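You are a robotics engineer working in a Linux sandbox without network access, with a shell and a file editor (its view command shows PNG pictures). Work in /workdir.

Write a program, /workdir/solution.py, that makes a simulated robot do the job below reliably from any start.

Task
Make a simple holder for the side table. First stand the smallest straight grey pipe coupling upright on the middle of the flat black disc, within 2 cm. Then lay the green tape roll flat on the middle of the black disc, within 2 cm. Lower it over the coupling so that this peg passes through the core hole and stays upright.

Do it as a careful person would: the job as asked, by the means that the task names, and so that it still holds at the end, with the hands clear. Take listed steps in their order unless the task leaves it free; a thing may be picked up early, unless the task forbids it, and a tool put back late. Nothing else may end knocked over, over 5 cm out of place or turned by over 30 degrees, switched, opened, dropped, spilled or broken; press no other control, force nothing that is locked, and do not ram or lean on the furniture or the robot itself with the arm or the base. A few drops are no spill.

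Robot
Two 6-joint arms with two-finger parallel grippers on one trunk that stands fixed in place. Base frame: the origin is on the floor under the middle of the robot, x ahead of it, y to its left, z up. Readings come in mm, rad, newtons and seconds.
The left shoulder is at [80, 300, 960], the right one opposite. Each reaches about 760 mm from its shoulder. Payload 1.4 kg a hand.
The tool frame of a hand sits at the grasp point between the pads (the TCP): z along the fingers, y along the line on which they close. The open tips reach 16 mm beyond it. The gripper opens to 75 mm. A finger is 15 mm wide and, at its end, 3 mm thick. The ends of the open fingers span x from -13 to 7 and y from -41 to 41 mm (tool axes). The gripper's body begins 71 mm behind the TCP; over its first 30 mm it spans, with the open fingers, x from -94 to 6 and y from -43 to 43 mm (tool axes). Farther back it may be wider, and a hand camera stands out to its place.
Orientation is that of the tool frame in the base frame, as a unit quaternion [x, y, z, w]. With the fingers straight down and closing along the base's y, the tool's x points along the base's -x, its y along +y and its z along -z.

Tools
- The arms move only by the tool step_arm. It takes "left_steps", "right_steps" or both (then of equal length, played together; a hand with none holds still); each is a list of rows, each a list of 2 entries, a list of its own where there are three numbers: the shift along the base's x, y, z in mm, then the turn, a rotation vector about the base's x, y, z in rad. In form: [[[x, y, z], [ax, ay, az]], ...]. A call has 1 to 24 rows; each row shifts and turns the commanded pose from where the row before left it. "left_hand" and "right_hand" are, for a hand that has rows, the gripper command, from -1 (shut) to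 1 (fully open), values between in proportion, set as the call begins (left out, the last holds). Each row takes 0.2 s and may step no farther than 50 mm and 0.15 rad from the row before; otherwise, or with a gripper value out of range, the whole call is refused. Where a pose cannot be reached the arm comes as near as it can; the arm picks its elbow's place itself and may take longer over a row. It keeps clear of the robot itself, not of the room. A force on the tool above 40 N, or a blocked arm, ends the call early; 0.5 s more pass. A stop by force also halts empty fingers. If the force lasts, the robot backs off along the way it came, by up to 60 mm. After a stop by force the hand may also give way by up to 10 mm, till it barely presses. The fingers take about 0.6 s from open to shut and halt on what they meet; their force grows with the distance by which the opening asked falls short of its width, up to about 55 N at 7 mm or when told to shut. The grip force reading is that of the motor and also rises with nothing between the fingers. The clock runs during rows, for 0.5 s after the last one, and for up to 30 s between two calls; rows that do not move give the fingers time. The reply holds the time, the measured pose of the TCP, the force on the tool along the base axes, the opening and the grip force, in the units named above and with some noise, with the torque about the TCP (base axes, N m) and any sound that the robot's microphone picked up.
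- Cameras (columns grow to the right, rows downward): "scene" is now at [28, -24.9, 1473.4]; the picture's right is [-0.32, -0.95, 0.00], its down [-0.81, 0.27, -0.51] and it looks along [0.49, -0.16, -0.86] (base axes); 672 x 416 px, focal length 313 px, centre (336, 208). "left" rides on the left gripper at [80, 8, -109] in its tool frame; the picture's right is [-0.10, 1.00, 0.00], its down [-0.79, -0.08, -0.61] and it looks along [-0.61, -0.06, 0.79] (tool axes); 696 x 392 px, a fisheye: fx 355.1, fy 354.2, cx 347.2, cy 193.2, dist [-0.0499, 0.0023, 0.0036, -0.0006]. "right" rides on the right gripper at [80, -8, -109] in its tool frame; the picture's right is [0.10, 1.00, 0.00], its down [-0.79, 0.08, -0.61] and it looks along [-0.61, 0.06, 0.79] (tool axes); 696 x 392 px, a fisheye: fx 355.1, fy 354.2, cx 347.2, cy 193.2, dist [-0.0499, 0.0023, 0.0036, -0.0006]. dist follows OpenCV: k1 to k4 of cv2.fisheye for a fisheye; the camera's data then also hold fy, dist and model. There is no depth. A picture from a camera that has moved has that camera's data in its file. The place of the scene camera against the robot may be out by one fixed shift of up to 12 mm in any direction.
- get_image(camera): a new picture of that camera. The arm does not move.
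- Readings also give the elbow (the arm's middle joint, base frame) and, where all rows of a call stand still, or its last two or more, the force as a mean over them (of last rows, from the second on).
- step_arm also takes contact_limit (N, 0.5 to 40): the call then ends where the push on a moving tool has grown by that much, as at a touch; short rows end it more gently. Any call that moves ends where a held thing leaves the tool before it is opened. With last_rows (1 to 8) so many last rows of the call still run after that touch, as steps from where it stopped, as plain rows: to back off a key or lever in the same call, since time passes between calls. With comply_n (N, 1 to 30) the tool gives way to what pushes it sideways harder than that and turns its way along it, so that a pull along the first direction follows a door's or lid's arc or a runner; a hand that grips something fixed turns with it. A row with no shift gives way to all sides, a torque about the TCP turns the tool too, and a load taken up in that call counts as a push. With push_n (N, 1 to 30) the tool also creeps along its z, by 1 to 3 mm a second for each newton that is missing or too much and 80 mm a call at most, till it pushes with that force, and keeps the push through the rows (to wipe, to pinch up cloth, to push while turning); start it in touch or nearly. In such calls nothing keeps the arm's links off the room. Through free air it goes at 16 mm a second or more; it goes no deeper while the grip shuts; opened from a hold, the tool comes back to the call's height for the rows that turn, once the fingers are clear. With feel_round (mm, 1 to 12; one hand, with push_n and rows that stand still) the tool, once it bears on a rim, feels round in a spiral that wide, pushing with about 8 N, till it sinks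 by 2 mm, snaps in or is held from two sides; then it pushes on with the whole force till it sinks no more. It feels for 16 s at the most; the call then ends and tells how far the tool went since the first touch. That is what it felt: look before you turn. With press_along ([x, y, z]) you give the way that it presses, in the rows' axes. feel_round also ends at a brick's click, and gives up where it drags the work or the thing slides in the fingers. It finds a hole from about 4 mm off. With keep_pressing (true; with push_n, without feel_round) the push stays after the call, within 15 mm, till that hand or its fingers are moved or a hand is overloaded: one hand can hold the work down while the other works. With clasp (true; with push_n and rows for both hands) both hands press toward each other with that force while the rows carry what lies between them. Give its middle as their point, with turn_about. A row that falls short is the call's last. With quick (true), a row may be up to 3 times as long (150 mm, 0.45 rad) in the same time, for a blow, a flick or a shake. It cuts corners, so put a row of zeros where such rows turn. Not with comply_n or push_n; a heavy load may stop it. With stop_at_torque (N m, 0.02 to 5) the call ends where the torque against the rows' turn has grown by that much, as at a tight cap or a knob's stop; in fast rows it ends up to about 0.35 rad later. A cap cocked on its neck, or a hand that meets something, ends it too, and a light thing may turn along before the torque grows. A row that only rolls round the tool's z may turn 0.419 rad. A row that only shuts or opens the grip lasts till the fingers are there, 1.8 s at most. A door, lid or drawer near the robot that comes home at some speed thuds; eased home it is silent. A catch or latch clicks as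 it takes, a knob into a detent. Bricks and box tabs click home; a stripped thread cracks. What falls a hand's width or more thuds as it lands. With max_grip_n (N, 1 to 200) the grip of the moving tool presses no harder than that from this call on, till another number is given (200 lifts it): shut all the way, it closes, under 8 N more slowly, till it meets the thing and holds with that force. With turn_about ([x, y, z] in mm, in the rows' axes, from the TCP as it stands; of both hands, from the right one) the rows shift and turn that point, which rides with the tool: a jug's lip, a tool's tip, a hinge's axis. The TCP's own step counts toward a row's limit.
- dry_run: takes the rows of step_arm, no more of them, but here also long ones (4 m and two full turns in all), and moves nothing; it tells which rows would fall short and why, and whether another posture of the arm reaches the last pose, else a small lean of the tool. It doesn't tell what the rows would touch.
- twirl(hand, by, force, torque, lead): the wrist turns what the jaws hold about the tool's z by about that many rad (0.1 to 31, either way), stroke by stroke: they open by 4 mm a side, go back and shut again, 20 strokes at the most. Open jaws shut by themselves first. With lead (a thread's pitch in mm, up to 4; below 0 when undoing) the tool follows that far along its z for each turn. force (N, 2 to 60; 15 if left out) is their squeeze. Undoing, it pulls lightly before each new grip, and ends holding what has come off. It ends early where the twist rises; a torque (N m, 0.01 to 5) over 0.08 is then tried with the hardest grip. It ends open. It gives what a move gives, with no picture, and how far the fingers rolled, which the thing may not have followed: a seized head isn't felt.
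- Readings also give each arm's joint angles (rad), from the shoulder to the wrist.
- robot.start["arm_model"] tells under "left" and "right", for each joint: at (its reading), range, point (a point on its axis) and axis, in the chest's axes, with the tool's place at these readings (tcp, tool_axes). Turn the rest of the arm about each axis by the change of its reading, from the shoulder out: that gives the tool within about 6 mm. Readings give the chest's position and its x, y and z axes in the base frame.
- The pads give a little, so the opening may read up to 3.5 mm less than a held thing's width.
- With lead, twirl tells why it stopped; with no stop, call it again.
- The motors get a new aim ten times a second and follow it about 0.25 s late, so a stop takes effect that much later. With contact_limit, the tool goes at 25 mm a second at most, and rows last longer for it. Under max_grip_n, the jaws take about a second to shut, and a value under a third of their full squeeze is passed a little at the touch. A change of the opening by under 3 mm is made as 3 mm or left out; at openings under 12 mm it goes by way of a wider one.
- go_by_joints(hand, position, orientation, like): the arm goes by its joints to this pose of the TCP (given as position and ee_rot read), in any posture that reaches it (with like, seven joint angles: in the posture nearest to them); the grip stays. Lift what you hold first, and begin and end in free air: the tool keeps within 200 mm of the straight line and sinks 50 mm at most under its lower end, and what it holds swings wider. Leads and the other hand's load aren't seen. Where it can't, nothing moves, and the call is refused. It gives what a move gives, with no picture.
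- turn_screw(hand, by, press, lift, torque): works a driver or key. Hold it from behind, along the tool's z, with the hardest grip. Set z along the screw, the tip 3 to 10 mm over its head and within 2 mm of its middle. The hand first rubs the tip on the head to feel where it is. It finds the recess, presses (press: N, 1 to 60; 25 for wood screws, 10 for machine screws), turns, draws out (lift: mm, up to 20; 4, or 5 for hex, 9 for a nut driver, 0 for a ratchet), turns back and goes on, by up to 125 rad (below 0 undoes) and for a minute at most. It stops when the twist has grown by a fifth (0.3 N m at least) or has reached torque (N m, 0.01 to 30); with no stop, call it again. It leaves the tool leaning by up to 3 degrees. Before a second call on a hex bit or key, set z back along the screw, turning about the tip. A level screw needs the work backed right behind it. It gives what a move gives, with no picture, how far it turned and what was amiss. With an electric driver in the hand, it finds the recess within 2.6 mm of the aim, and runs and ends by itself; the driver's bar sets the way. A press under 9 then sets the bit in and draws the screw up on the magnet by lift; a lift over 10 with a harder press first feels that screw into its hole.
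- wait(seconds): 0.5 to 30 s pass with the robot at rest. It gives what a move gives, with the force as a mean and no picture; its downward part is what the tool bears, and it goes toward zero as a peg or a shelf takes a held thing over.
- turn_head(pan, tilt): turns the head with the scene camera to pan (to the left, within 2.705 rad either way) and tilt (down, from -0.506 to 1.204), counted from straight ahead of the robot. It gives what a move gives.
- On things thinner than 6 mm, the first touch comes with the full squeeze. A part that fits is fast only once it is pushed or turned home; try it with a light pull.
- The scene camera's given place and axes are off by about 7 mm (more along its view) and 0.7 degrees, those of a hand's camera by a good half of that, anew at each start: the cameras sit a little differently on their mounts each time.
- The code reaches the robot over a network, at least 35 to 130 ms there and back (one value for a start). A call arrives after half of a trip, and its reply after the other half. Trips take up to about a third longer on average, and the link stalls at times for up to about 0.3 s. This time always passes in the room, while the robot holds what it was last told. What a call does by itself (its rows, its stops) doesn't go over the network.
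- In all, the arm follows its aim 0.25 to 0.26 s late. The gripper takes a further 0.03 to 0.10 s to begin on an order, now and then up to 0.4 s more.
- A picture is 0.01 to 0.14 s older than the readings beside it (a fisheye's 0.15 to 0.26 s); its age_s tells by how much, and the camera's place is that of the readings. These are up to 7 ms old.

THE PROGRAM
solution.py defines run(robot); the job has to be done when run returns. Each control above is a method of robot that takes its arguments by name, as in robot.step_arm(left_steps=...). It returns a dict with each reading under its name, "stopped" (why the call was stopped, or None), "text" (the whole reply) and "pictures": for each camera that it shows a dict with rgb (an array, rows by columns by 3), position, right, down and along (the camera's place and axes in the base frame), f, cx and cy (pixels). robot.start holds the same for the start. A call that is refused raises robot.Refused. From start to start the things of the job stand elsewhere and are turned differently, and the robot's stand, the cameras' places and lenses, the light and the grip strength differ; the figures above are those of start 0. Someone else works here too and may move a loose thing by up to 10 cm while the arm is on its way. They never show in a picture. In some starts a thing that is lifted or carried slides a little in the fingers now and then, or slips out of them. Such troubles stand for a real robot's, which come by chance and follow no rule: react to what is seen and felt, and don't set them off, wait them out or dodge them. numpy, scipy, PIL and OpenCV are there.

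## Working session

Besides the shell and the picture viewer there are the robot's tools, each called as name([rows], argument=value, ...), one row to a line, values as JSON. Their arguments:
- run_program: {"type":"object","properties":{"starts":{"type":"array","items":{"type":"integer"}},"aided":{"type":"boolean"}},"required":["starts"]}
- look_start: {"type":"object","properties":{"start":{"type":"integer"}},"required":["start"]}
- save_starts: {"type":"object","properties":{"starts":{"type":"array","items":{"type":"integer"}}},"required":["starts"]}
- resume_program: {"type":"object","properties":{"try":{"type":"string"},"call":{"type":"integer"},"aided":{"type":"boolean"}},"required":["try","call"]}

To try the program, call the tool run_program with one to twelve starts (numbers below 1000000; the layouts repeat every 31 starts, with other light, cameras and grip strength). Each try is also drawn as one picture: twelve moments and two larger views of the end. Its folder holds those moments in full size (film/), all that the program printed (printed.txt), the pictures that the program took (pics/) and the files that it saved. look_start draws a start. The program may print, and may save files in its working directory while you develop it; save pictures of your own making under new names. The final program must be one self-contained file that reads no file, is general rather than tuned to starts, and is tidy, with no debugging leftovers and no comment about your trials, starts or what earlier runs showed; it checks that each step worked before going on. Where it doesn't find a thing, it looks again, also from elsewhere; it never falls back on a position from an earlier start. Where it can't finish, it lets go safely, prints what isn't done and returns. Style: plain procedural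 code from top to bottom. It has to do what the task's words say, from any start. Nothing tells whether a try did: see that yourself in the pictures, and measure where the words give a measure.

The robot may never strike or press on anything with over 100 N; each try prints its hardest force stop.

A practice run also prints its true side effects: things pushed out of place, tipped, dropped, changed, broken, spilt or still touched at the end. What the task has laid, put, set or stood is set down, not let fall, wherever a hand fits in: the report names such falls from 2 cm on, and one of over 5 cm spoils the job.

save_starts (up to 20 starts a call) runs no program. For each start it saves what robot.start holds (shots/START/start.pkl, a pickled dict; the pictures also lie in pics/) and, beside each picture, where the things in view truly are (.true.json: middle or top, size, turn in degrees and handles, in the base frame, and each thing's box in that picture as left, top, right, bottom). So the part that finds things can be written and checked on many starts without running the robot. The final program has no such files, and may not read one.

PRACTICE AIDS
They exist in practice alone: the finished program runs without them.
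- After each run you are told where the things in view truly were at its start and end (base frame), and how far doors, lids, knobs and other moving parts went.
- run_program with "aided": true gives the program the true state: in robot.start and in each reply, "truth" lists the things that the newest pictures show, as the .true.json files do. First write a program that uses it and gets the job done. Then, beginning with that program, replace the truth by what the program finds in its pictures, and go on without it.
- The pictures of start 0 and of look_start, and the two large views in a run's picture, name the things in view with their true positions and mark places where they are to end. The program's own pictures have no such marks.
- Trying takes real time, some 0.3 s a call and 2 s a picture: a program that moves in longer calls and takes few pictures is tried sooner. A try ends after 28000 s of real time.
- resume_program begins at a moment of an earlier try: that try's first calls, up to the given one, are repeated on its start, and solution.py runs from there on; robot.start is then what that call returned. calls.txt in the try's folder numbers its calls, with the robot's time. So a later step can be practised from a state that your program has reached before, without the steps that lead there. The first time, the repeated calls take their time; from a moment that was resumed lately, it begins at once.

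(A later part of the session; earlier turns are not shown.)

```bash
cd /workdir/dev; cat p3_arms.py p4_plan.py
```

```text
# ---------------------------------------------------------------- the arms

SHOULDER, SHOULDER_OFFSET = np.array([60.0, 300.0, 960.0]), 20.0
WRIST, WRIST_LINK, FULL_STRETCH = np.array([-44.0, 0.0, -166.4]), 74.0, 516.0
TCP, GRIP_POINT = np.zeros(3), np.array([3.0, 0.0, 9.0])
FULL_OPENING = 75.0


def tool_axes(heading, tilt):
    """Fingers that point along the heading, tilted up from straight down, and close level."""
    angles = np.stack(np.broadcast_arrays(heading, -tilt), -1)
    return Rotation.from_euler("ZY", angles).as_matrix() * [-1, 1, -1]


def turn_between(axes, wanted):
    return Rotation.from_matrix(wanted @ axes.T).as_rotvec()


def bearing(hand, point):
    return np.arctan2(point[1] - hand["shoulder"][1], point[0] - hand["shoulder"][0])


def slack(hand, position, axes):
    """How much farther the arm could stretch than it has to for this pose."""
    axes = axes @ hand["lean"].T
    wrist = position + axes @ WRIST - hand["shoulder"]
    out, fingers = unit(wrist * [1, 1, 0]), axes[..., 2]
    link = unit(out * (fingers * out).sum(-1, keepdims=True) + fingers * UP)
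    return FULL_STRETCH - np.linalg.norm(wrist - WRIST_LINK * link - SHOULDER_OFFSET * out, axis=-1)


def take_readings(hand, reply):
    side = hand["side"]
    hand["at"] = np.array(reply[side + "_position"], float)
    hand["axes"] = Rotation.from_quat(reply[side + "_ee_rot"]).as_matrix() @ hand["lean"]
    hand["opening"] = reply[side + "_grip_width"]


def step(hand, shift=np.zeros(3), turn=np.zeros(3), rest=1, **options):
    """Moves a hand in one call."""
    count = int(np.clip(np.ceil(max(np.linalg.norm(shift) / 25, np.linalg.norm(turn) / 0.1)), 1, 22))
    rows = [[(shift / count).tolist(), (turn / count).tolist()]] * count + [[[0, 0, 0], [0, 0, 0]]] * rest
    reply = hand["robot"].step_arm(**{hand["side"] + "_steps": rows}, **options)
    take_readings(hand, reply)
    if reply["stopped"]:
        raise Setback(f"the {hand['side']} hand was stopped: {reply['stopped']}")


def set_opening(hand, opening, **options):
    step(hand, rest=5, **{hand["side"] + "_hand": 2 * opening / FULL_OPENING - 1}, **options)


def way_to(hand, spot, target, axes):
    """The shift and turn that take a spot of the hand to the target.

    Where the arm is too short for that, the fingers are raised toward the level.
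    """
    across = unit(np.cross(axes[:, 2], UP))
    for extra in np.arange(0, 12.1, 0.5) * DEG:
        raised = rotation(extra * across) @ axes
        if slack(hand, target - raised @ spot, raised) > 5:
            break
    else:
        raise Setback(f"the {hand['side']} hand can't reach far enough")
    turn = turn_between(hand["axes"], raised)
    if np.linalg.norm(turn) < 1.5 * DEG and slack(hand, target - hand["axes"] @ spot, hand["axes"]) > 3:
        return target - hand["axes"] @ spot - hand["at"], np.zeros(3)
    return target - raised @ spot - hand["at"], turn


def move_to(hand, spot, target, axes, near=5.0):
    """The soft joints stop short, so the move is repeated until the readings agree."""
    for _ in range(5):
        shift, turn = way_to(hand, spot, target, axes)
        if np.linalg.norm(shift) < near and np.linalg.norm(turn) < 2.5 * DEG:
            return
        step(hand, shift, turn)


# ---------------------------------------------------------------- the hand cameras

def new_hand(robot, side):
    """A hand's state. Its "lean" turns the read tool axes into the true ones, "top" is the
    table's height by its readings, and its camera's "mount" and its "load" are in the tool frame.
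    """
    hand = {"robot": robot, "side": side, "shoulder": SHOULDER * [1, 1 if side == "left" else -1, 1],
            "lean": np.eye(3), "top": TABLE_GUESS, "mount": None, "fingers_seen": 0, "load": None}
    take_readings(hand, robot.start)
    return hand


def take_picture(hand):
    """A picture of the hand's camera, taken again if the arm crept meanwhile."""
    for _ in range(3):
        before = hand["at"]
        picture = hand["robot"].get_image(camera=hand["side"])["pictures"][hand["side"]]
        take_readings(hand, hand["robot"].wait(seconds=0.5))
        if np.linalg.norm(hand["at"] - before) < 0.8:
            break
    return picture


def measure_mount(hand, picture):
    """Finds from the open fingers where the camera really sits, and its colour cast."""
    read_axes = hand["axes"] @ hand["lean"].T
    view = new_view(picture, (picture["position"] - hand["at"]) @ read_axes, read_axes.T @ camera_axes(picture))
    add_layers(view, np.ones(3))
    fingers = dict(new_thing("fingers", TCP), opening=hand["opening"])
    fingers["foot"] += best_shift(view, fingers, grid(*[(-13.5, 13.5, 1.5)] * 3), blur=2.5)
    fingers, = fit(view, [fingers], view["place"], tilt=0.1 * DEG, height=2, sideways=2, yaw=0.1 * DEG)
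    if fingers["hits"] > max(hand["fingers_seen"], 30):
        hand["fingers_seen"] = fingers["hits"]
        hand["mount"] = (view["place"] - fingers["foot"]) @ fingers["axes"], fingers["axes"].T @ view["axes"]
        faces = grid((-10, 0, 1), (-1, 1, 2), (-30, -10, 1)) * [1, hand["opening"] / 2 + 2, 1]
        hand["cast"] = colours_at(view, fingers["foot"] + faces).mean(0)
    if hand["mount"] is None:
        raise Setback(f"the {hand['side']} camera doesn't show the fingers")


def from_tool(hand, thing):
    return moved(thing, hand["axes"], shift=hand["at"])


def to_tool(hand, thing):
    return moved(moved(thing, shift=-hand["at"]), hand["axes"].T)


def seek(view, thing, spread, rise, tilt=1 * DEG):
    """Finds a thing within spread (sideways) and rise (up or down) of its place, or gives None."""
    pitch = max(2.0, np.linalg.norm(thing["foot"] - view["place"]) / 70)
    for spread, pitch, blur in ((spread, pitch, 3.0), (1.5 * pitch, pitch / 2, 1.5)):
        heights = min(rise, spread) // pitch * pitch
        shifts = grid((-spread, spread, pitch), (-spread, spread, pitch), (-heights, heights, max(pitch, heights / 3)))
        thing = moved(thing, shift=best_shift(view, thing, shifts, blur))
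    for _ in range(2 if tilt > 2 * DEG else 1):
        thing, = fit(view, [thing], middle(thing), tilt, max(rise, 0.5))
    return thing if thing["share"] > 0.55 and thing["hits"] >= 18 else None


def look(hand, picture=None):
    """A view from the hand. It also measures anew how the load sits in the fingers."""
    place, axes = hand["mount"]
    view = new_view(picture or take_picture(hand), hand["at"] + hand["axes"] @ place, hand["axes"] @ axes)
    add_layers(view, hand["cast"])
    if hand["load"]:
        load = seek(view, from_tool(hand, hand["load"]), 12, 12, tilt=10 * DEG)
        if load is None:
            raise Setback(f"the {hand['load']['kind']} isn't seen in the fingers")
        hand["load"] = to_tool(hand, load)
        hide(view, hull(load))
    for side in (1, -1):
        hide(view, hand["at"] + finger_corners(side, hand["opening"]) @ hand["axes"].T)
    return view


def find_disc(hand, view, disc, spread, tilt):
    """Finds the disc. As it lies level, it also tells how the hand really leans."""
    found = seek(view, disc, spread, min(spread, 24), tilt)
    if found is None:
        return None
    righting = rotation(turn_onto(found["axes"][:, 2], UP))
    hand["lean"] = hand["lean"] @ hand["axes"].T @ righting @ hand["axes"]
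    hand["axes"] = righting @ hand["axes"]
    view["place"], view["axes"] = hand["at"] + righting @ (view["place"] - hand["at"]), righting @ view["axes"]
    return moved(found, righting, hand["at"])


# ---------------------------------------------------------------- planning

OPEN_FOR = {"peg": 52.0, "roll": FULL_OPENING}
TILTS, SWINGS = np.arange(26, 63, 2) * DEG, np.arange(-40, 41, 10) * DEG
CAMERA_BALL = [80.0, 0.0, -111.0, 14.0]
WAY_ROUND = 5.0


def grip_height(kind, tilt):
    """A hand held nearly level takes the roll higher up, to keep its camera off the table."""
    return np.interp(tilt, [48 * DEG, 56 * DEG], [12, 15.5] if kind == "roll" else [25, 27])


def hand_balls(opening):
    """Balls in the tool frame (x, y, z, radius) that cover a hand; the last is its camera."""
    half = opening / 2
    finger = [[0, half + 1, 10, 7], [-6, half + 4, -12, 12], [-8, half + 12, -50, 14], [-25, 30, -90, 32]]
    return np.vstack([finger, np.array(finger) * [1, -1, 1, 1], [[*WRIST, 40]], [CAMERA_BALL]])


def obstacles(table, but):
    known = [[*table[kind]["foot"][:2], RADIUS[kind], HEIGHT[kind] + DISC_FACE * table[kind].get("on_disc", 0)]
             for kind in RADIUS if kind in table and kind not in but]
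    return np.vstack([table["clutter"], np.reshape(known, (-1, 4)), [[0, 0, 0, 0]]])


def room(hand, things, at, axes, balls):
    """For each pose of the hand, the least gap between its balls and upright cylinders."""
    centres = at[:, None] + np.einsum("nij,bj->nbi", axes, balls[:, :3])
    things = things[np.argsort(np.hypot(*(things[:, :2] - at.mean(0)[:2]).T) - things[:, 2])[:150]]
    beside = np.linalg.norm(centres[:, :, None, :2] - things[:, :2], axis=-1) - things[:, 2]
    above = centres[:, :, None, 2] - hand["top"] - things[:, 3]
    return (np.maximum(beside, 1.5 * above - 0.5 * balls[:, 3:]) - balls[:, 3:]).min((1, 2))


def stances(hand, table, kind, foot, lift):
    """For each tilt, the cost of the best heading for having the thing at foot, and that heading.

    lift is how far straight above that place the hand has to reach as well.
    """
    tilts, swings = (values.ravel() for values in np.meshgrid(TILTS, SWINGS, indexing="ij"))
    axes = tool_axes(bearing(hand, foot) + swings, tilts)
    at = foot + np.outer(grip_height(kind, tilts), UP) - axes @ GRIP_POINT
    spare = slack(hand, at + lift * UP, axes)
    but = [kind] + ["disc"] * int(apart(foot, table["disc"]["foot"]) < RADIUS["disc"]) + ["peg"] * int(lift > HEIGHT["peg"])
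    gap = room(hand, obstacles(table, but), at, axes, hand_balls(OPEN_FOR[kind]))
    camera = at + axes @ CAMERA_BALL[:3]
    camera_gap = np.maximum(camera[:, 2] - hand["top"], (table["edge"] - camera[:, 0]) / 2) - CAMERA_BALL[3]
    costs = ((swings / (20 * DEG)) ** 2 + (np.maximum(35 - spare, 0) / 14) ** 2
             + (np.maximum(25 - gap, 0) / 8) ** 2 + (np.maximum(8 - camera_gap, 0) / 4) ** 2)
    costs[spare < (7 if lift < HEIGHT["peg"] else -12)] = np.inf
    costs = costs.reshape(len(TILTS), -1)
    return costs.min(1), bearing(hand, foot) + SWINGS[costs.argmin(1)]


def plan_move(hand, table, kind, source, goals, lift):
    """The cheapest way for a hand to take a thing from source to one of goals (place, extra cost).

    The hand keeps its tilt all the way, so that the thing stays upright.
    """
    pick_costs, pick_headings = stances(hand, table, kind, source, 0)
    plans = []
    for goal, extra in goals:
        costs, headings = stances(hand, table, kind, goal, lift)
        costs = costs + pick_costs + extra + ((TILTS - 38 * DEG) / (15 * DEG)) ** 2
        i = costs.argmin()
        plans.append({"hand": hand, "kind": kind, "cost": costs[i], "tilt": TILTS[i], "goal": goal,
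                      "pick_axes": tool_axes(pick_headings[i], TILTS[i]), "place_axes": tool_axes(headings[i], TILTS[i])})
    return min(plans, key=lambda plan: plan["cost"])


def foot_for(hand, thing):
    """Where a thing's foot is by this hand's readings."""
    return np.array([*thing["foot"][:2], hand["top"] + DISC_FACE * thing.get("on_disc", 0)])


def plan_to_disc(hands, table, kind, source):
    """The best hand's plan for taking a thing from source (a thing) to its place on the disc.

    A far disc has the peg stood a little short of its middle, toward the hand that brings the roll.
    """
    plans = []
    for hand in hands:
        if kind == "roll":
            goals, lift = [(foot_for(hand, table["peg"]), 0)], HEIGHT["peg"] + 12
        else:
            centre = foot_for(hand, table["disc"]) + DISC_FACE * UP
            shoulder = min((other["shoulder"] for other in hands), key=lambda point: apart(point, centre))
            short = np.interp(apart(shoulder, centre), [660, 705], [0, 12])
            goals, lift = [(centre + short * unit((shoulder - centre) * [1, 1, 0]), 0)], 12
        plans.append(plan_move(hand, table, kind, foot_for(hand, source), goals, lift))
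    return min(plans, key=lambda plan: plan["cost"])


def free_spots(table, kind):
    """Places along the table's front edge with room all round."""
    things = obstacles(table, [kind])
    spots = grid((table["edge"] + 55, table["edge"] + 135, 40), (-300, 300, 50), (0, 0, 1))
    gaps = (np.linalg.norm(spots[:, None, :2] - things[:, :2], axis=-1) - things[:, 2]).min(1)
    return [new_thing(kind, spot) for spot in spots[gaps > RADIUS[kind] + 30]]


def plan_to_table(hands, table, kind, onward):
    """The best plan for moving a thing to a free spot; with onward, to one that suits the way on."""
    plans = []
    for spot in free_spots(table, kind):
        extra = plan_to_disc(hands, table, kind, spot)["cost"] if onward else 0
        plans += [dict(plan_move(hand, table, kind, foot_for(hand, table[kind]), [(foot_for(hand, spot), extra)], 12),
                       to_table=True) for hand in hands if np.isfinite(extra)]
    return min(plans, key=lambda plan: plan["cost"], default={"cost": np.inf})


def choose_plan(hands, table, kind):
    """Takes the thing straight to the disc, or by way of a free spot where that is much easier."""
    plan = plan_to_disc(hands, table, kind, table[kind])
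    if plan["cost"] > 2 * WAY_ROUND:
        other = plan_to_table(hands, table, kind, onward=True)
        if other["cost"] + WAY_ROUND < plan["cost"]:
            plan = other
    if not np.isfinite(plan["cost"]):
        raise Setback(f"no hand can take the {kind} to the disc")
    return plan
```

```bash
cd /workdir/dev; cat p5_task.py devlog.py crop.py replay.py; ls ../runs
```

```text
# ---------------------------------------------------------------- the steps

CRUISE_HEIGHT = 135.0
PARK = np.array([260.0, 400.0, 990.0])
NEAR_MIDDLE = 17.0
ROUNDS = 14


def within_reach(hand, position, axes):
    """The position, drawn back toward the shoulder until the arm reaches it with ease."""
    back = -10 * flat(bearing(hand, position))
    while slack(hand, position, axes) < 30 and apart(position, hand["shoulder"]) > 200:
        position = position + back
    return position


def rise(hand):
    height = hand["top"] + CRUISE_HEIGHT
    if hand["at"][2] < height - 25:
        move_to(hand, TCP, within_reach(hand, np.array([*hand["at"][:2], height]), hand["axes"]), hand["axes"], near=15)


def travel(hand, position, axes):
    """Takes the empty hand over everything to a position, or as near as it reaches with ease."""
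    rise(hand)
    above = np.array([*position[:2], max(position[2], hand["top"] + CRUISE_HEIGHT)])
    move_to(hand, TCP, within_reach(hand, above, axes), axes, near=15)


def park(hand):
    """Takes the hand out of the head camera's view and out of the other hand's way."""
    position = PARK * [1, np.sign(hand["shoulder"][1]), 1]
    if apart(hand["at"], position) > 40:
        travel(hand, position, tool_axes(bearing(hand, position), 10 * DEG))


def look_at(hand, point):
    """Goes to where the hand's camera looks down on a point of the table, and gives that view."""
    heading = bearing(hand, point)
    travel(hand, np.array([*point[:2], hand["top"]]) - 120 * flat(heading), tool_axes(heading, 25 * DEG))
    set_opening(hand, FULL_OPENING)
    picture = take_picture(hand)
    measure_mount(hand, picture)
    return look(hand, picture)


def inspect_disc(hand, table):
    """Looks closely at the disc and at what is on it, and corrects the map."""
    view = look_at(hand, table["disc"]["foot"])
    disc = find_disc(hand, view, new_thing("disc", foot_for(hand, table["disc"])), 70, 5 * DEG)
    if disc is None:
        raise Setback(f"the {hand['side']} camera doesn't show the disc")
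    shift = (disc["foot"] - table["disc"]["foot"]) * [1, 1, 0]
    hand["top"], table["disc"] = disc["foot"][2], disc
    table["clutter"][:, :2] += shift[:2]
    table["edge"] += shift[0]
    for kind in ("roll", "peg"):
        if kind in table:
            table[kind] = moved(table[kind], shift=shift)
        found = seek(view, new_thing(kind, disc["foot"] + DISC_FACE * UP), 66, 0, tilt=0.3 * DEG)
        if found and apart(found["foot"], disc["foot"]) < DISC_BLACK:
            table[kind] = dict(found, on_disc=True)
            if kind == "roll" and apart(found["foot"], disc["foot"]) < 30:
                peg = seek(view, dict(new_thing("peg", found["foot"]), sunk=HEIGHT["roll"]), 4, 0, tilt=0.3 * DEG)
                if peg and apart(peg["foot"], found["foot"]) < 6:
                    table["peg"] = dict(peg, on_disc=True, threaded=True)
                    return


def pick_up(plan, table):
    """Closes in on the thing, looking again at each stage, and grips it."""
    hand, kind, axes = plan["hand"], plan["kind"], plan["pick_axes"]
    back, height = -unit(axes[:, 2] * [1, 1, 0]), grip_height(kind, plan["tilt"])
    thing = new_thing(kind, foot_for(hand, table[kind]))
    travel(hand, thing["foot"] + 80 * back, axes)
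    set_opening(hand, OPEN_FOR[kind])
    for behind, above, near, spread, rise in ((80, 50, 10, 45, 20), (25, 28, 5, 15, 8), (0, 12, 3, 8, 5)):
        move_to(hand, GRIP_POINT, thing["foot"] + behind * back + (height + above) * UP, axes, near)
        thing = seek(look(hand), thing, spread, rise)
        if thing is None:
            raise Setback(f"the {kind} isn't where it was")
    for _ in range(4):
        move_to(hand, GRIP_POINT, thing["foot"] + height * UP, axes, near=2)
        thing = seek(look(hand), thing, 8, 4)
        if thing is None:
            raise Setback(f"the {kind} isn't where it was")
        if (abs((thing["foot"] + height * UP - hand["at"] - hand["axes"] @ GRIP_POINT)) < 3).all():
            break
    set_opening(hand, 0, max_grip_n=40)
    hand["load"], hand["source"] = to_tool(hand, thing), (thing["foot"], axes)
    hand["load"]["foot"][1] = 0
    check_grip(hand)


def check_grip(hand):
    if abs(hand["opening"] - 2 * RADIUS[hand["load"]["kind"]] + 1) > 5:
        raise Setback(f"the {hand['load']['kind']} isn't in the fingers")


def load_foot(hand):
    return from_tool(hand, hand["load"])["foot"]


def upright(hand, axes):
    """Tool axes near the given ones with which the load is upright."""
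    return rotation(turn_onto(axes @ hand["load"]["axes"][:, 2], UP)) @ axes


def move_load(hand, foot, axes, near=5.0):
    move_to(hand, hand["load"]["foot"], foot, upright(hand, axes), near)
    check_grip(hand)


def carry(hand, table, foot, axes):
    """Carries the load until it is over foot, no higher than what lies on the way calls for."""
    load, start, start_axes = hand["load"], load_foot(hand), hand["axes"]
    shares = np.linspace(0, 1, 12)[:, None]
    way_axes = rotation(shares * turn_between(start_axes, axes)) @ start_axes
    way = (start + shares * (foot - start)) * [1, 1, 0] - way_axes @ load["foot"]
    radius = RADIUS[load["kind"]]
    balls = np.vstack([hand_balls(hand["opening"]), [*load["foot"] + radius * load["axes"][:, 2], radius]])
    for height in hand["top"] + np.array([32, 45, 60, 80, 110, 150]):
        gaps = room(hand, obstacles(table, [load["kind"]]), way + height * UP, way_axes, balls)
        if gaps.min() > min(12, gaps[0] - 1):
            break
    back = -flat(bearing(hand, start)) * 0.7 * max(0, 30 + 0.5 * (height - start[2]) - slack(hand, hand["at"], start_axes))
    move_load(hand, np.array([*start[:2], height]) + back, start_axes, near=8)
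    look(hand)
    start = load_foot(hand)
    legs = int(apart(start, foot) // 110 + 1)
    for share in np.arange(1, legs + 1) / legs:
        point = start + share * (foot - start)
        move_load(hand, np.array([*point[:2], height]), rotation(share * turn_between(start_axes, axes)) @ start_axes, near=10)


def lower(hand, foot, axes):
    """Lowers the load straight to foot in small steps, or until something bears it."""
    spot, push = hand["load"]["foot"], 0.0
    while push < 16 and load_foot(hand)[2] > foot[2] + 1:
        height = load_foot(hand)[2]
        down = min(3.0, height - foot[2] + 1)
        shift, turn = way_to(hand, spot, np.array([*foot[:2], height - down]), upright(hand, axes))
        step(hand, shift * (1 if turn.any() else [0.7, 0.7, 1]), turn, rest=0)
        push = max(0.0, push + down - (height - load_foot(hand)[2]))
    if push > 6:
        step(hand, (push - 4) * UP)
    check_grip(hand)


def let_go(hand):
    """Opens the fingers and draws them up and back from the thing."""
    kind, hand["load"] = hand["load"]["kind"], None
    set_opening(hand, OPEN_FOR[kind])
    axes, back = hand["axes"], -unit(hand["axes"][:, 2] * [1, 1, 0])
    step(hand, 12 * UP + (4 * back if slack(hand, hand["at"], axes) < 20 else 0))
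    step(hand, 40 * UP + 35 * back)


def set_on_table(hand, table, foot, axes):
    carry(hand, table, foot, axes)
    look(hand)
    lower(hand, foot - 8 * UP, axes)
    let_go(hand)


def follow_disc(hand, table, view):
    """Finds the disc again from a hand that is on its way to it, also if it has been moved."""
    disc = find_disc(hand, view, table["disc"], 20, 0.7 * DEG) or find_disc(hand, view, table["disc"], 130, 0.7 * DEG)
    if disc is None:
        raise Setback("the disc isn't where it was")
    table["disc"], hand["top"] = disc, disc["foot"][2]


def stand_peg(plan, table):
    hand, axes = plan["hand"], plan["place_axes"]
    back = -unit(axes[:, 2] * [1, 1, 0])
    aim = (plan["goal"] - table["disc"]["foot"]) * [1, 1, 0] + DISC_FACE * UP
    table["disc"] = new_thing("disc", foot_for(hand, table["disc"]))
    carry(hand, table, plan["goal"] + 70 * back, axes)
    follow_disc(hand, table, look(hand))
    for _ in range(3):
        goal = table["disc"]["foot"] + aim
        move_load(hand, goal + 22 * UP + 8 * back, axes)
        follow_disc(hand, table, look(hand))
        if apart(goal, table["disc"]["foot"] + aim) < 8:
            break
    for _ in range(3):
        goal = table["disc"]["foot"] + aim
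        move_load(hand, np.array([*goal[:2], load_foot(hand)[2]]), axes, near=4)
        lower(hand, goal - UP, axes)
        follow_disc(hand, table, look(hand))
        miss = load_foot(hand) - table["disc"]["foot"] - aim
        if miss[2] < 3 and apart(miss, TCP) < 5:
            break
        if apart(miss, TCP) >= 5:
            move_load(hand, load_foot(hand) + 15 * UP, axes)
    if miss[2] > 12 or apart(load_foot(hand), table["disc"]["foot"]) > NEAR_MIDDLE:
        raise Setback("the peg doesn't come down on the middle of the disc")
    let_go(hand)


def follow_peg(hand, table):
    """Measures where the peg stands, in the same picture that shows how the roll is held."""
    view = look(hand)
    follow_disc(hand, table, view)
    peg = seek(view, new_thing("peg", table["disc"]["foot"] + table["peg_offset"]), 6, 0, tilt=0.3 * DEG)
    if peg is None or apart(peg["foot"], table["disc"]["foot"]) > NEAR_MIDDLE + 2:
        raise Setback("the peg isn't standing on the middle of the disc")
    table["peg_offset"][:2] = (peg["foot"] - table["disc"]["foot"])[:2]
    return peg["foot"]


def line_up(hand, foot, axes):
    """Brings the load straight over foot, keeping its height."""
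    target = np.array([*foot[:2], load_foot(hand)[2]])
    for _ in range(6):
        if apart(load_foot(hand), foot) < 0.8:
            return
        shift, turn = way_to(hand, hand["load"]["foot"], target, upright(hand, axes))
        step(hand, shift * (1 if turn.any() else 0.8), turn)


def thread_roll(plan, table):
    hand, axes = plan["hand"], plan["place_axes"]
    back, tall = -unit(axes[:, 2] * [1, 1, 0]), HEIGHT["peg"]
    table["disc"] = new_thing("disc", foot_for(hand, table["disc"]))
    table["peg_offset"] = plan["goal"] - table["disc"]["foot"]
    carry(hand, table, plan["goal"] + 90 * back, axes)
    follow_disc(hand, table, look(hand))
    move_load(hand, table["disc"]["foot"] + table["peg_offset"] + 65 * back + (tall + 20) * UP, axes)
    follow_disc(hand, table, look(hand))
    foot = table["disc"]["foot"] + table["peg_offset"]
    for _ in range(4):
        move_load(hand, foot + (tall + 20) * UP, axes)
        for gap in (20, 9):
            lower(hand, foot + (tall + gap) * UP, axes)
            for _ in range(3):
                foot = follow_peg(hand, table)
                miss = apart(load_foot(hand), foot)
                line_up(hand, foot, axes)
                if miss < 2.5:
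                    break
        lower(hand, foot + (tall - 10) * UP, axes)
        look(hand)
        if load_foot(hand)[2] < foot[2] + tall - 4:
            lower(hand, foot - UP, axes)
            look(hand)
            if load_foot(hand)[2] < foot[2] + 15:
                let_go(hand)
                return
    raise Setback("the roll doesn't go over the peg")


def recover(hand, table):
    """After a setback: puts back what the hand still holds, and draws the hand clear."""
    try:
        if hand["load"] and hand["opening"] > 15:
            foot, axes = hand["source"]
            if apart(load_foot(hand), foot) > 10:
                move_load(hand, load_foot(hand) + 10 * UP, hand["axes"])
                carry(hand, table, foot, axes)
            lower(hand, foot - 8 * UP, axes)
    except Setback as trouble:
        print(f"While putting back: {trouble}.")
    try:
        if hand["load"]:
            let_go(hand)
        park(hand)
    except Setback as trouble:
        print(f"While drawing back: {trouble}.")


def next_plan(hands, table):
    """What to do next, by how things stand; None when the holder is finished."""
    peg, roll = table.get("peg"), table.get("roll")
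    centre = table["disc"]["foot"]
    if peg and peg.get("on_disc") and apart(peg["foot"], centre) < NEAR_MIDDLE:
        if peg.get("threaded"):
            return None
        kind = "roll"
    elif roll and (apart(roll["foot"], centre) < 70 or (peg and peg.get("threaded"))):
        plan = plan_to_table(hands, table, "roll", onward=False)
        if not np.isfinite(plan["cost"]):
            raise Setback("the roll is in the way")
        return plan
    else:
        kind = "peg"
    if kind not in table:
        raise Setback(f"the {kind} isn't in sight")
    return choose_plan(hands, table, kind)


def run(robot):
    hands = [new_hand(robot, side) for side in ("left", "right")]
    table, setbacks = None, 0
    for _ in range(ROUNDS):
        try:
            for hand in hands:
                park(hand)
            table = survey(robot, setbacks)
            far, near = sorted(hands, key=lambda hand: -apart(hand["shoulder"], table["disc"]["foot"]))
            if far["mount"] is None:
                inspect_disc(far, table)
                park(far)
            inspect_disc(near, table)
            plan = next_plan(hands, table)
            if plan is None:
                park(near)
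                print("Done: the peg stands on the middle of the disc, with the roll around it.")
                return
            if plan["hand"] is far:
                park(near)
            pick_up(plan, table)
            if plan.get("to_table"):
                set_on_table(plan["hand"], table, plan["goal"], plan["place_axes"])
            elif plan["kind"] == "peg":
                stand_peg(plan, table)
            else:
                thread_roll(plan, table)
        except Setback as trouble:
            print(f"Setback: {trouble}.")
            setbacks += 1
            for hand in hands:
                recover(hand, table)
    print("Not done.")


# ---- development logging (not part of the final program)
import pickle as _pk, time as _tm
np.set_printoptions(suppress=True, linewidth=200, precision=1)
_LOG = []; _S = {"n": 0, "truth": {}, "calls": 0}
_NAMES = {"pipe coupling": "peg", "reactor disc": "disc", "insulating tape": "roll"}
class _Robot:
    def __init__(self, r): self._r = r; self.start = r.start; self.Refused = r.Refused
    def __getattr__(self, name):
        f = getattr(self._r, name)
        def call(**k):
            r = f(**k); _S["calls"] += 1
            if name == "get_image":
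                _S["truth"] = {_NAMES[t["name"]]: t for t in r.get("truth", []) if t["name"] in _NAMES and max(t["size"]) != 56}
                _S["n"] += 1
            if name == "step_arm":
                side = "left" if "left_steps" in k else "right"
                rows = np.array(k[side + "_steps"]).sum(0)
                extra = [l for l in r["text"].split("\n") if "reach" in l or "sound" in l or "hear" in l or "clear" in l]
                if _VERBOSE or extra or r["stopped"]:
                    print("   ", _S["calls"], "t%.0f" % r["time"], side[0], "cmd", rows[0], np.degrees(rows[1]), "at", r[side + "_position"], "F", r[side + "_contact_force"], "g", r[side + "_grip_width"], r[side + "_gripper_force"], r["stopped"] or "", *extra)
            _LOG.append((name, k, {a: b for a, b in r.items() if a != "pictures"}))
            return r
        return call
_VERBOSE = True
_seek = seek
_VIEWS = []
def seek(view, thing, spread, rise, tilt=1 * DEG, **k):
    global fit
    keep = {}; f0 = fit
    def f(*a, **k):
        keep["t"] = f0(*a, **k); return keep["t"]
    fit = f
    try: out = _seek(view, thing, spread, rise, tilt, **k)
    finally: fit = f0
    t = keep["t"][0]; tr = _S["truth"].get(t["kind"])
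    print("  pic", _S["n"], t["kind"], "OK" if out else "NO", "foot", t["foot"], "moved", t["foot"] - thing["foot"], "lean", np.degrees(turn_onto(UP, t["axes"][:, 2]))[:2], "share %.2f" % t["share"], t["hits"],
          *(["err", middle(t) - tr["centre"], "tilt", tr["tilt"]] if tr else []))
    if not _VIEWS or _VIEWS[-1][0] != _S["n"]: _VIEWS.append((_S["n"], cv2.resize(view["lens"]["rgb"][..., ::-1], None, fx=2, fy=2), []))
    _VIEWS[-1][2].append({"view": {k: (v.copy() if k == "hidden" else v) for k, v in view.items() if k != "layers"}, "thing": thing, "args": (spread, rise, tilt), "found": t, "ok": bool(out), "truth": tr, "cast": _S.get("cast")})
    for q in project(view, outline(view, t)[0]): cv2.circle(_VIEWS[-1][1], tuple(int(v) for v in np.clip(q * 2 + 1, -9, 9999)), 1, (0, 255, 255) if out else (0, 0, 255), -1)
    return out
def _trace(name, show):
    f = globals()[name]
    def g(*a, **k):
        r = f(*a, **k); show(r, *a); return r
    globals()[name] = g
def _before(name):
    f = globals()[name]
    def g(*a, **k):
        print(name, "call", _S["calls"]); return f(*a, **k)
    globals()[name] = g
_trace("add_layers", lambda r, v, c: _S.update(cast=c))
_trace("read_scene", lambda r, *a: print("scene", r and {k: (v["foot"] if k in RADIUS else v if k == "edge" else len(v)) for k, v in r.items()}))
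_trace("next_plan", lambda r, *a: print("PLAN", r and (r["hand"]["side"], r["kind"], "cost %.1f" % r["cost"], "tilt %.0f" % (r["tilt"] / DEG), r["goal"], r.get("to_table"), "swing", np.degrees(np.arctan2(r["pick_axes"][1, 2], r["pick_axes"][0, 2]) - bearing(r["hand"], a[1][r["kind"]]["foot"])).round(), np.degrees(np.arctan2(r["place_axes"][1, 2], r["place_axes"][0, 2]) - bearing(r["hand"], r["goal"])).round())))
_trace("inspect_disc", lambda r, h, t: print("inspected", h["side"], "lean", np.degrees(Rotation.from_matrix(h["lean"]).as_rotvec()), "top %.1f" % h["top"], "mount", h["mount"][0], h["fingers_seen"]))
_trace("look", lambda r, h, *a: h["load"] and print("  load in tool", h["load"]["foot"], h["load"]["axes"][:, 2] * 100, "slack %.0f" % slack(h, h["at"], h["axes"]), "tilt %.1f" % (np.arccos(-h["axes"][2, 2]) / DEG)))
for _n in ("pick_up", "carry", "lower", "let_go", "line_up", "park", "recover", "stand_peg", "thread_roll", "set_on_table"): _before(_n)
_run = run
def run(robot):
    t = _tm.process_time()
    try: _run(_Robot(robot))
    finally:
        print("cpu %.0f" % (_tm.process_time() - t), "calls", _S["calls"], "pics", _S["n"])
        for n, im, _ in _VIEWS: cv2.imwrite("fit%02d.jpg" % n, im[::-1, ::-1])
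        _pk.dump({"log": _LOG, "seeks": [(n, s) for n, _, s in _VIEWS]}, open("log.pkl", "wb"))
import sys,cv2,numpy as np
run=sys.argv[1];ns=[int(a) for a in sys.argv[2:]];ims=[]
for n in ns:
    i=cv2.imread(f'{run}/fit{n:02d}.jpg')[260:784,380:1000].copy();cv2.putText(i,str(n),(5,25),0,.9,(0,255,255),2);ims.append(i)
while len(ims)%3: ims.append(ims[0]*0)
cv2.imwrite('/tmp/m.png',np.vstack([np.hstack(ims[i:i+3]) for i in range(0,len(ims),3)]))
import sys,pickle,glob
exec(''.join(open('/workdir/dev/'+f).read() for f in('p1_vision.py','p2_scene.py','p3_arms.py')))
np.set_printoptions(suppress=True,linewidth=200,precision=1)
def seeks(run):
    for n,ss in pickle.load(open(run+'/log.pkl','rb'))['seeks']:
        for s in ss:
            add_layers(s['view'],s['cast']); s['n']=n
        yield n,ss
if __name__=='__main__':
  for run in sys.argv[1:]:
    for n,ss in seeks(run):
        for s in ss:
            if s['thing']['kind']!='peg':continue
            t=seek(s['view'],s['thing'],*s['args']);o=s['found']
            e=lambda t:middle(t)-s['truth']['centre'] if s['truth'] else ''
            print(n,'old',s['ok'],e(o),'%.2f'%o['share'],'new',*([e(t),'%.2f'%t['share'],np.degrees(turn_onto(UP,t['axes'][:,2]))[:2]] if t else [None]))
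003_start2
004_start2
004_start4
005_start0
006_start13
006_start2
006_start26
006_start29
006_start4
006_start9
```

```bash
cd /workdir/runs/006_start13; grep -v '^    [0-9]' printed.txt | cut -c1-220 | head -150
```

```text
park call 0
park call 2
scene {'disc': array([732.3,  67.4, 840.6]), 'edge': np.float64(478.0), 'roll': array([ 574.5, -292.3,  840.6]), 'peg': array([531.3, 130.1, 840.6]), 'clutter': 234}
  pic 2 disc OK foot [738.8  87.9 867.8] moved [ 6.5 20.5  7.8] lean [3.2 0.2] share 0.95 120 err [ 6.8 -6.3  8.9] tilt 0
  pic 2 roll NO foot [788.5 143.2 865.6] moved [49.3 62.9  0. ] lean [0. 0.] share 0.00 0 err [216.5 406.2   6.1] tilt 0
  pic 2 peg NO foot [718.   16.  865.5] moved [-21.2 -64.3  -0. ] lean [-0.  0.] share 0.08 7 err [ 187.  -139.     5.1] tilt 0
inspected right lean [ 2.7  1.4 -1.3] top 859.6 mount [  87.2   -2.4 -114.7] 68
park call 10
  pic 3 disc OK foot [737.6  91.3 873.1] moved [-1.6 11.  13.1] lean [-2.1 -1.9] share 0.98 116 err [ 5.4 -2.5 14.2] tilt 0
  pic 3 roll NO foot [751.4  88.8 870. ] moved [18.  -7.2  0. ] lean [0. 0.] share 0.00 0 err [179.4 351.8  10.5] tilt 0
  pic 3 peg NO foot [670.   64.9 870. ] moved [-63.4 -31.1   0. ] lean [ 0. -0.] share 0.26 23 err [139.  -90.1   9.6] tilt 0
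inspected left lean [-1.3  2.4  0.6] top 864.0 mount [  82.4    7.9 -109.5] 81
PLAN ('left', 'peg', 'cost 2.2', 'tilt 60', array([722.2,  99.4, 870. ]), None, 'swing', np.float64(0.0), np.float64(0.0))
pick_up call 15
  pic 4 peg OK foot [529.6 153.8 869.3] moved [-2.7 -5.   5.3] lean [-0.6  0.7] share 0.82 59 err [-1.1 -1.   8.9] tilt 0
  pic 5 peg OK foot [527.1 150.8 870.8] moved [-2.6 -3.   1.6] lean [-0.5  1.2] share 0.94 68 err [-3.5 -4.  10.4] tilt 0
  pic 6 peg OK foot [527.6 150.1 870.8] moved [ 0.5 -0.7 -0. ] lean [-0.7  0.9] share 0.94 68 err [-3.1 -4.7 10.4] tilt 0
  pic 7 peg OK foot [527.6 150.3 870.3] moved [ 0.   0.3 -0.5] lean [-0.9  0.9] share 0.99 71 err [-3.1 -4.4  9.9] tilt 0
stand_peg call 33
carry call 33
  pic 8 peg NO foot [525.2 150.8 891.8] moved [-3.4  0.7 -5.8] lean [0.1 3.7] share 0.50 36 err [-4.5 -3.3  5.4] tilt 1
Setback: the peg isn't seen in the fingers.
recover call 37
lower call 37
let_go call 53
park call 56
recover call 58
park call 58
park call 58
park call 58
scene {'disc': array([737.2,  67.5, 845.2]), 'edge': np.float64(482.0), 'roll': array([ 577.7, -292. ,  845.2]), 'peg': array([533.2, 129.6, 845.2]), 'clutter': 183}
  pic 10 disc OK foot [732.7  95.2 864.7] moved [-4.5 27.8  0.7] lean [-0.   0.1] share 0.99 105 err [0.7 1.2 5.8] tilt 0
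  pic 10 roll NO foot [804.   29.3 871. ] moved [ 71.2 -66.    0. ] lean [0. 0.] share 0.00 0 err [232.  292.3  11.5] tilt 0
  pic 10 peg NO foot [669.1  62.4 871. ] moved [-63.8 -33.   -0. ] lean [-0.  0.] share 0.22 19 err [141.1 -91.6  10.6] tilt 0
inspected left lean [-1.3  2.3  0.6] top 865.0 mount [  82.4    7.9 -109.5] 81
PLAN ('left', 'peg', 'cost 2.2', 'tilt 60', array([721.8,  98.7, 871. ]), None, 'swing', np.float64(0.0), np.float64(0.0))
pick_up call 64
  pic 11 peg OK foot [526.7 153.5 870.5] moved [-2.2 -3.9  5.5] lean [-0.5  0.5] share 0.85 61 err [-1.1 -0.3 10.1] tilt 0
  pic 12 peg OK foot [524.7 150.4 870.9] moved [-2.  -3.2  0.4] lean [-0.6  0.9] share 0.89 64 err [-3.  -3.4 10.5] tilt 0
  pic 13 peg OK foot [524.9 149.8 870.6] moved [ 0.3 -0.6 -0.3] lean [-0.8  0.6] share 0.94 68 err [-2.8 -3.9 10.2] tilt 0
  pic 14 peg OK foot [525.1 149.8 870.2] moved [ 0.1  0.1 -0.4] lean [-0.8  0.6] share 0.97 70 err [-2.7 -3.9  9.8] tilt 0
stand_peg call 82
carry call 82
  pic 15 peg OK foot [524.2 149.9 895.5] moved [-0.3 -0.1  0. ] lean [0.3 0.6] share 0.82 59 err [-2.6 -4.2 11.1] tilt 1
  load in tool [25.2 -0.2 21.9] [-87.2   1.2 -48.8] slack 222 tilt 60.1
  pic 16 peg OK foot [650.9 120.4 895.1] moved [-1.7  0.8 -0.6] lean [-0.6 -2.2] share 0.78 56 err [-4.9 -0.4 10.7] tilt 3
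  load in tool [26.6  0.  20.5] [-86.5   1.6 -50.1] slack 107 tilt 62.2
  pic 16 disc OK foot [730.   95.3 872.6] moved [-2.8 -0.   7.6] lean [-1.  -0.4] share 0.73 80 err [-2.   1.3 13.7] tilt 0
  pic 17 peg OK foot [713.9 101.3 901.6] moved [ 2.1 -0.8  0.5] lean [ 0.6 -0.4] share 0.81 58 err [-2.2 -0.9 12.2] tilt 1
  load in tool [25.1 -0.1 22.2] [-86.4   1.5 -50.4] slack 37 tilt 60.0
  pic 17 disc OK foot [730.1  93.7 872.1] moved [ 0.4 -2.5  0.4] lean [-0.2  0.2] share 0.68 75 err [-1.9 -0.3 13.2] tilt 0
lower call 95
  pic 18 peg OK foot [715.8  97.9 878.7] moved [ 0.1 -0.   0. ] lean [0.4 0.3] share 0.81 58 err [-3.1 -2.3 12.3] tilt 1
  load in tool [25.  -0.1 22.3] [-86.1   1.1 -50.9] slack 36 tilt 58.9
  pic 18 disc OK foot [729.4  92.8 873.1] moved [-0.8 -1.1  1. ] lean [ 0.3 -0.4] share 0.64 73 err [-2.6 -1.2 14.2] tilt 0
let_go call 112
park call 115
park call 117
scene {'disc': array([737. ,  67.4, 845.4]), 'edge': np.float64(482.0), 'roll': array([ 577.7, -292.2,  845.4]), 'peg': array([727.2,  70.9, 845.4]), 'clutter': 193}
  pic 20 disc OK foot [730.3  94.8 862.4] moved [ -6.7  27.3 -10.5] lean [0.6 0.6] share 0.98 106 err [-1.6  0.7  3.5] tilt 0
  pic 20 roll NO foot [767.7  33.  871.2] moved [ 35.9 -60.3   0. ] lean [0. 0.] share 0.00 0 err [195.7 296.   11.7] tilt 0
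  pic 20 peg OK foot [718.9  99.3 871.3] moved [-13.    6.    0.1] lean [0.1 0. ] share 0.74 65 err [-0.1 -0.7  4.9] tilt 1
inspected left lean [-1.2  2.4  1. ] top 865.2 mount [  82.4    7.9 -109.5] 81
PLAN ('right', 'roll', 'cost 3.3', 'tilt 38', array([ 531.9, -150. ,  859.6]), True, 'swing', np.float64(0.0), np.float64(0.0))
park call 123
pick_up call 124
  pic 21 roll OK foot [ 572.1 -264.6  861.3] moved [-0.4  1.8  1.7] lean [0.3 0.4] share 1.00 84 err [ 0.2 -1.7  1.8] tilt 0
  pic 22 roll OK foot [ 572.  -261.2  862.4] moved [-0.1  3.4  1.1] lean [0.3 0.5] share 1.00 84 err [0.1 1.8 2.9] tilt 0
  pic 23 roll OK foot [ 571.9 -260.8  862.9] moved [-0.2  0.4  0.5] lean [0.4 0.4] share 0.99 83 err [-0.1  2.1  3.4] tilt 0
  pic 24 roll OK foot [ 571.8 -260.7  862.6] moved [-0.   0.1 -0.3] lean [0.4 0.4] share 0.90 76 err [-0.1  2.2  3.1] tilt 0
  pic 25 roll OK foot [ 571.8 -260.3  862.5] moved [-0.   0.4 -0.1] lean [0.4 0.4] share 1.00 84 err [-0.1  2.6  3. ] tilt 0
set_on_table call 151
carry call 151
  pic 26 roll OK foot [ 570.7 -260.7  892.8] moved [-0.4  0.2  0. ] lean [0.2 0.5] share 0.98 82 err [-0.3  2.3  3.3] tilt 0
  load in tool [10.6  0.2 18.4] [-61.9  -0.2 -78.6] slack 108 tilt 37.8
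  pic 27 roll OK foot [ 533.9 -150.   888.7] moved [-0.2 -0.1 -4. ] lean [-0.1 -0.3] share 0.96 81 err [-2.1  4.   3.2] tilt 1
  load in tool [13.2  0.2 21.4] [-61.7  -0.1 -78.7] slack 124 tilt 38.4
lower call 159
let_go call 174
park call 177
park call 177
scene {'disc': array([737.1,  67.5, 845.3]), 'edge': np.float64(482.0), 'roll': array([ 534.7, -180.3,  845.3]), 'peg': array([727.1,  71.2, 845.3]), 'clutter': 190}
  pic 29 disc OK foot [732.1  92.7 864.2] moved [-5.  25.2 -0.9] lean [-0.   0.1] share 0.92 98 err [ 0.1 -1.3  5.3] tilt 0
  pic 29 roll NO foot [781.4  43.6 870.5] moved [ 49.1 -49.2   0. ] lean [0. 0.] share 0.00 0 err [251.4 196.6  11. ] tilt 0
  pic 29 peg OK foot [719.5  98.4 870.4] moved [-12.7   5.7  -0. ] lean [-0.  0.] share 0.67 59 err [ 0.6 -1.6  4. ] tilt 1
inspected left lean [-1.3  2.4  1. ] top 864.5 mount [  82.4    7.9 -109.5] 81
PLAN ('left', 'roll', 'cost 3.4', 'tilt 58', array([719.5,  98.4, 870.5]), None, 'swing', np.float64(-0.0), np.float64(0.0))
pick_up call 185
  pic 30 roll NO foot [ 540.7 -180.4  865.8] moved [ 10.8 -25.3   1.3] lean [-0.9  2.1] share 0.53 36 err [ 11.  -27.2   6.3] tilt 0
Setback: the roll isn't where it was.
recover call 190
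park call 190
recover call 193
park call 193
park call 193
park call 193
scene {'disc': array([731.5,  67.5, 837.4]), 'edge': np.float64(478.0), 'roll': array([ 527.7, -179.7,  837.4]), 'peg': array([713.4,  73.3, 837.4]), 'clutter': 237}
  pic 32 disc OK foot [732.7  93.3 864.4] moved [ 1.2 25.8 -0. ] lean [ 0.1 -0.1] share 0.96 105 err [ 0.7 -0.7  5.5] tilt 0
  pic 32 roll NO foot [797.4  32.7 870.3] moved [ 64.9 -60.4   0. ] lean [0. 0.] share 0.00 0 err [267.4 185.7  10.8] tilt 0
  pic 32 peg OK foot [719.7  98.8 870.4] moved [-12.9   5.7   0.1] lean [0. 0.] share 0.74 65 err [ 0.7 -1.2  4. ] tilt 1
inspected left lean [-1.2  2.4  1. ] top 864.3 mount [  82.4    7.9 -109.5] 81
PLAN ('left', 'roll', 'cost 3.4', 'tilt 58', array([719.7,  98.8, 870.3]), None, 'swing', np.float64(0.0), np.float64(0.0))
pick_up call 199
  pic 33 roll OK foot [ 536.8 -177.4  867.4] moved [  8.  -23.4   3.1] lean [-0.8  2. ] share 0.57 39 err [  7.1 -24.3   7.9] tilt 0
  pic 34 roll NO foot [ 526.  -167.8  870.9] moved [-10.7   9.6   3.5] lean [1.5 3.1] share 0.53 36 err [ -3.5 -15.1  11.4] tilt 0
Setback: the roll isn't where it was.
recover call 207
park call 207
recover call 210
park call 210
park call 210
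park call 210
scene {'disc': array([732.1,  67.4, 840.7]), 'edge': np.float64(478.0), 'roll': array([ 530.4, -180.1,  840.7]), 'peg': array([716. ,  72.7, 840.7]), 'clutter': 230}
  pic 36 disc OK foot [732.5  93.1 864.5] moved [ 0.4 25.6  0.2] lean [0. 0.] share 0.99 107 err [ 0.5 -0.9  5.6] tilt 0
  pic 36 roll NO foot [782.6  46.3 870.6] moved [ 50.1 -46.7   0. ] lean [0. 0.] share 0.00 0 err [252.6 199.3  11.1] tilt 0
  pic 36 peg OK foot [719.9  98.8 870.6] moved [-12.6   5.8   0. ] lean [0. 0.] share 0.77 68 err [ 0.9 -1.2  4.2] tilt 1
inspected left lean [-1.2  2.4  1. ] top 864.6 mount [  82.4    7.9 -109.5] 81
PLAN ('left', 'roll', 'cost 3.4', 'tilt 58', array([719.9,  98.8, 870.6]), None, 'swing', np.float64(0.0), np.float64(0.0))
pick_up call 216
  pic 37 roll NO foot [ 540.4 -182.1  865.4] moved [  9.6 -27.5   0.8] lean [0.4 2.6] share 0.41 28 err [ 10.8 -29.1   5.9] tilt 0
Setback: the roll isn't where it was.
recover call 221
park call 221
recover call 224
park call 224
park call 224
park call 224
scene {'disc': array([736.9,  67.4, 845.8]), 'edge': np.float64(482.0), 'roll': array([ 534.6, -180.2,  845.8]), 'peg': array([720.8,  73.6, 845.8]), 'clutter': 185}
  pic 39 disc OK foot [732.1  93.1 864.6] moved [-4.8 25.7  0.1] lean [-0.2  0. ] share 0.94 102 err [ 0.1 -0.9  5.7] tilt 0
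  pic 39 roll NO foot [792.5  38.8 870.5] moved [ 60.3 -54.8   0. ] lean [0. 0.] share 0.00 0 err [262.5 191.8  11. ] tilt 0
  pic 39 peg OK foot [719.3  99.3 870.5] moved [-12.9   5.8  -0. ] lean [0. 0.] share 0.74 65 err [ 0.3 -0.7  4.1] tilt 1
inspected left lean [-1.3  2.4  1.1] top 864.5 mount [  82.4    7.9 -109.5] 81
PLAN ('left', 'roll', 'cost 3.3', 'tilt 58', array([719.3,  99.3, 870.5]), None, 'swing', np.float64(0.0), np.float64(-0.0))
pick_up call 230
  pic 40 roll OK foot [ 525.4 -161.9  873.3] moved [-4.4 -7.9  8.8] lean [-0.8  0.3] share 0.96 65 err [-4.6 -8.8 13.8] tilt 0
  pic 41 roll OK foot [ 523.8 -162.6  873.3] moved [-1.6 -0.6 -0.1] lean [-1.2  0.2] share 0.99 67 err [-6.2 -9.4 13.8] tilt 0
  pic 42 roll OK foot [ 522.7 -162.2  873.5] moved [-1.1  0.4  0.2] lean [0.7 2.1] share 0.78 53 err [-6.9 -9.3 14. ] tilt 0
  pic 43 roll OK foot [ 523.7 -162.4  875.3] moved [ 1.  -0.3  1.8] lean [-0.5  1. ] share 0.99 67 err [-6.2 -9.3 15.8] tilt 0
  pic 44 roll OK foot [ 523.7 -162.1  874.7] moved [ 0.   0.3 -0.6] lean [-0.8  0.8] share 0.96 65 err [-6.2 -9.  15.2] tilt 0
thread_roll call 252
carry call 252
  pic 45 roll OK foot [ 522.8 -161.9  891.1] moved [-0.4  0.1 -0.1] lean [-0.2  0.3] share 0.97 66 err [-6.1 -8.9 16.6] tilt 1
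  load in tool [18.6 -0.2 18. ] [-84.    2.5 -54.2] slack 57 tilt 57.1
Setback: the left hand was stopped: stopped in row 6 (left hand): the held thing left the tool; the commanded pose is now the measured one.
recover call 257
While putting back: the roll isn't in the fingers.
let_go call 258
park call 261
recover call 262
park call 262
```

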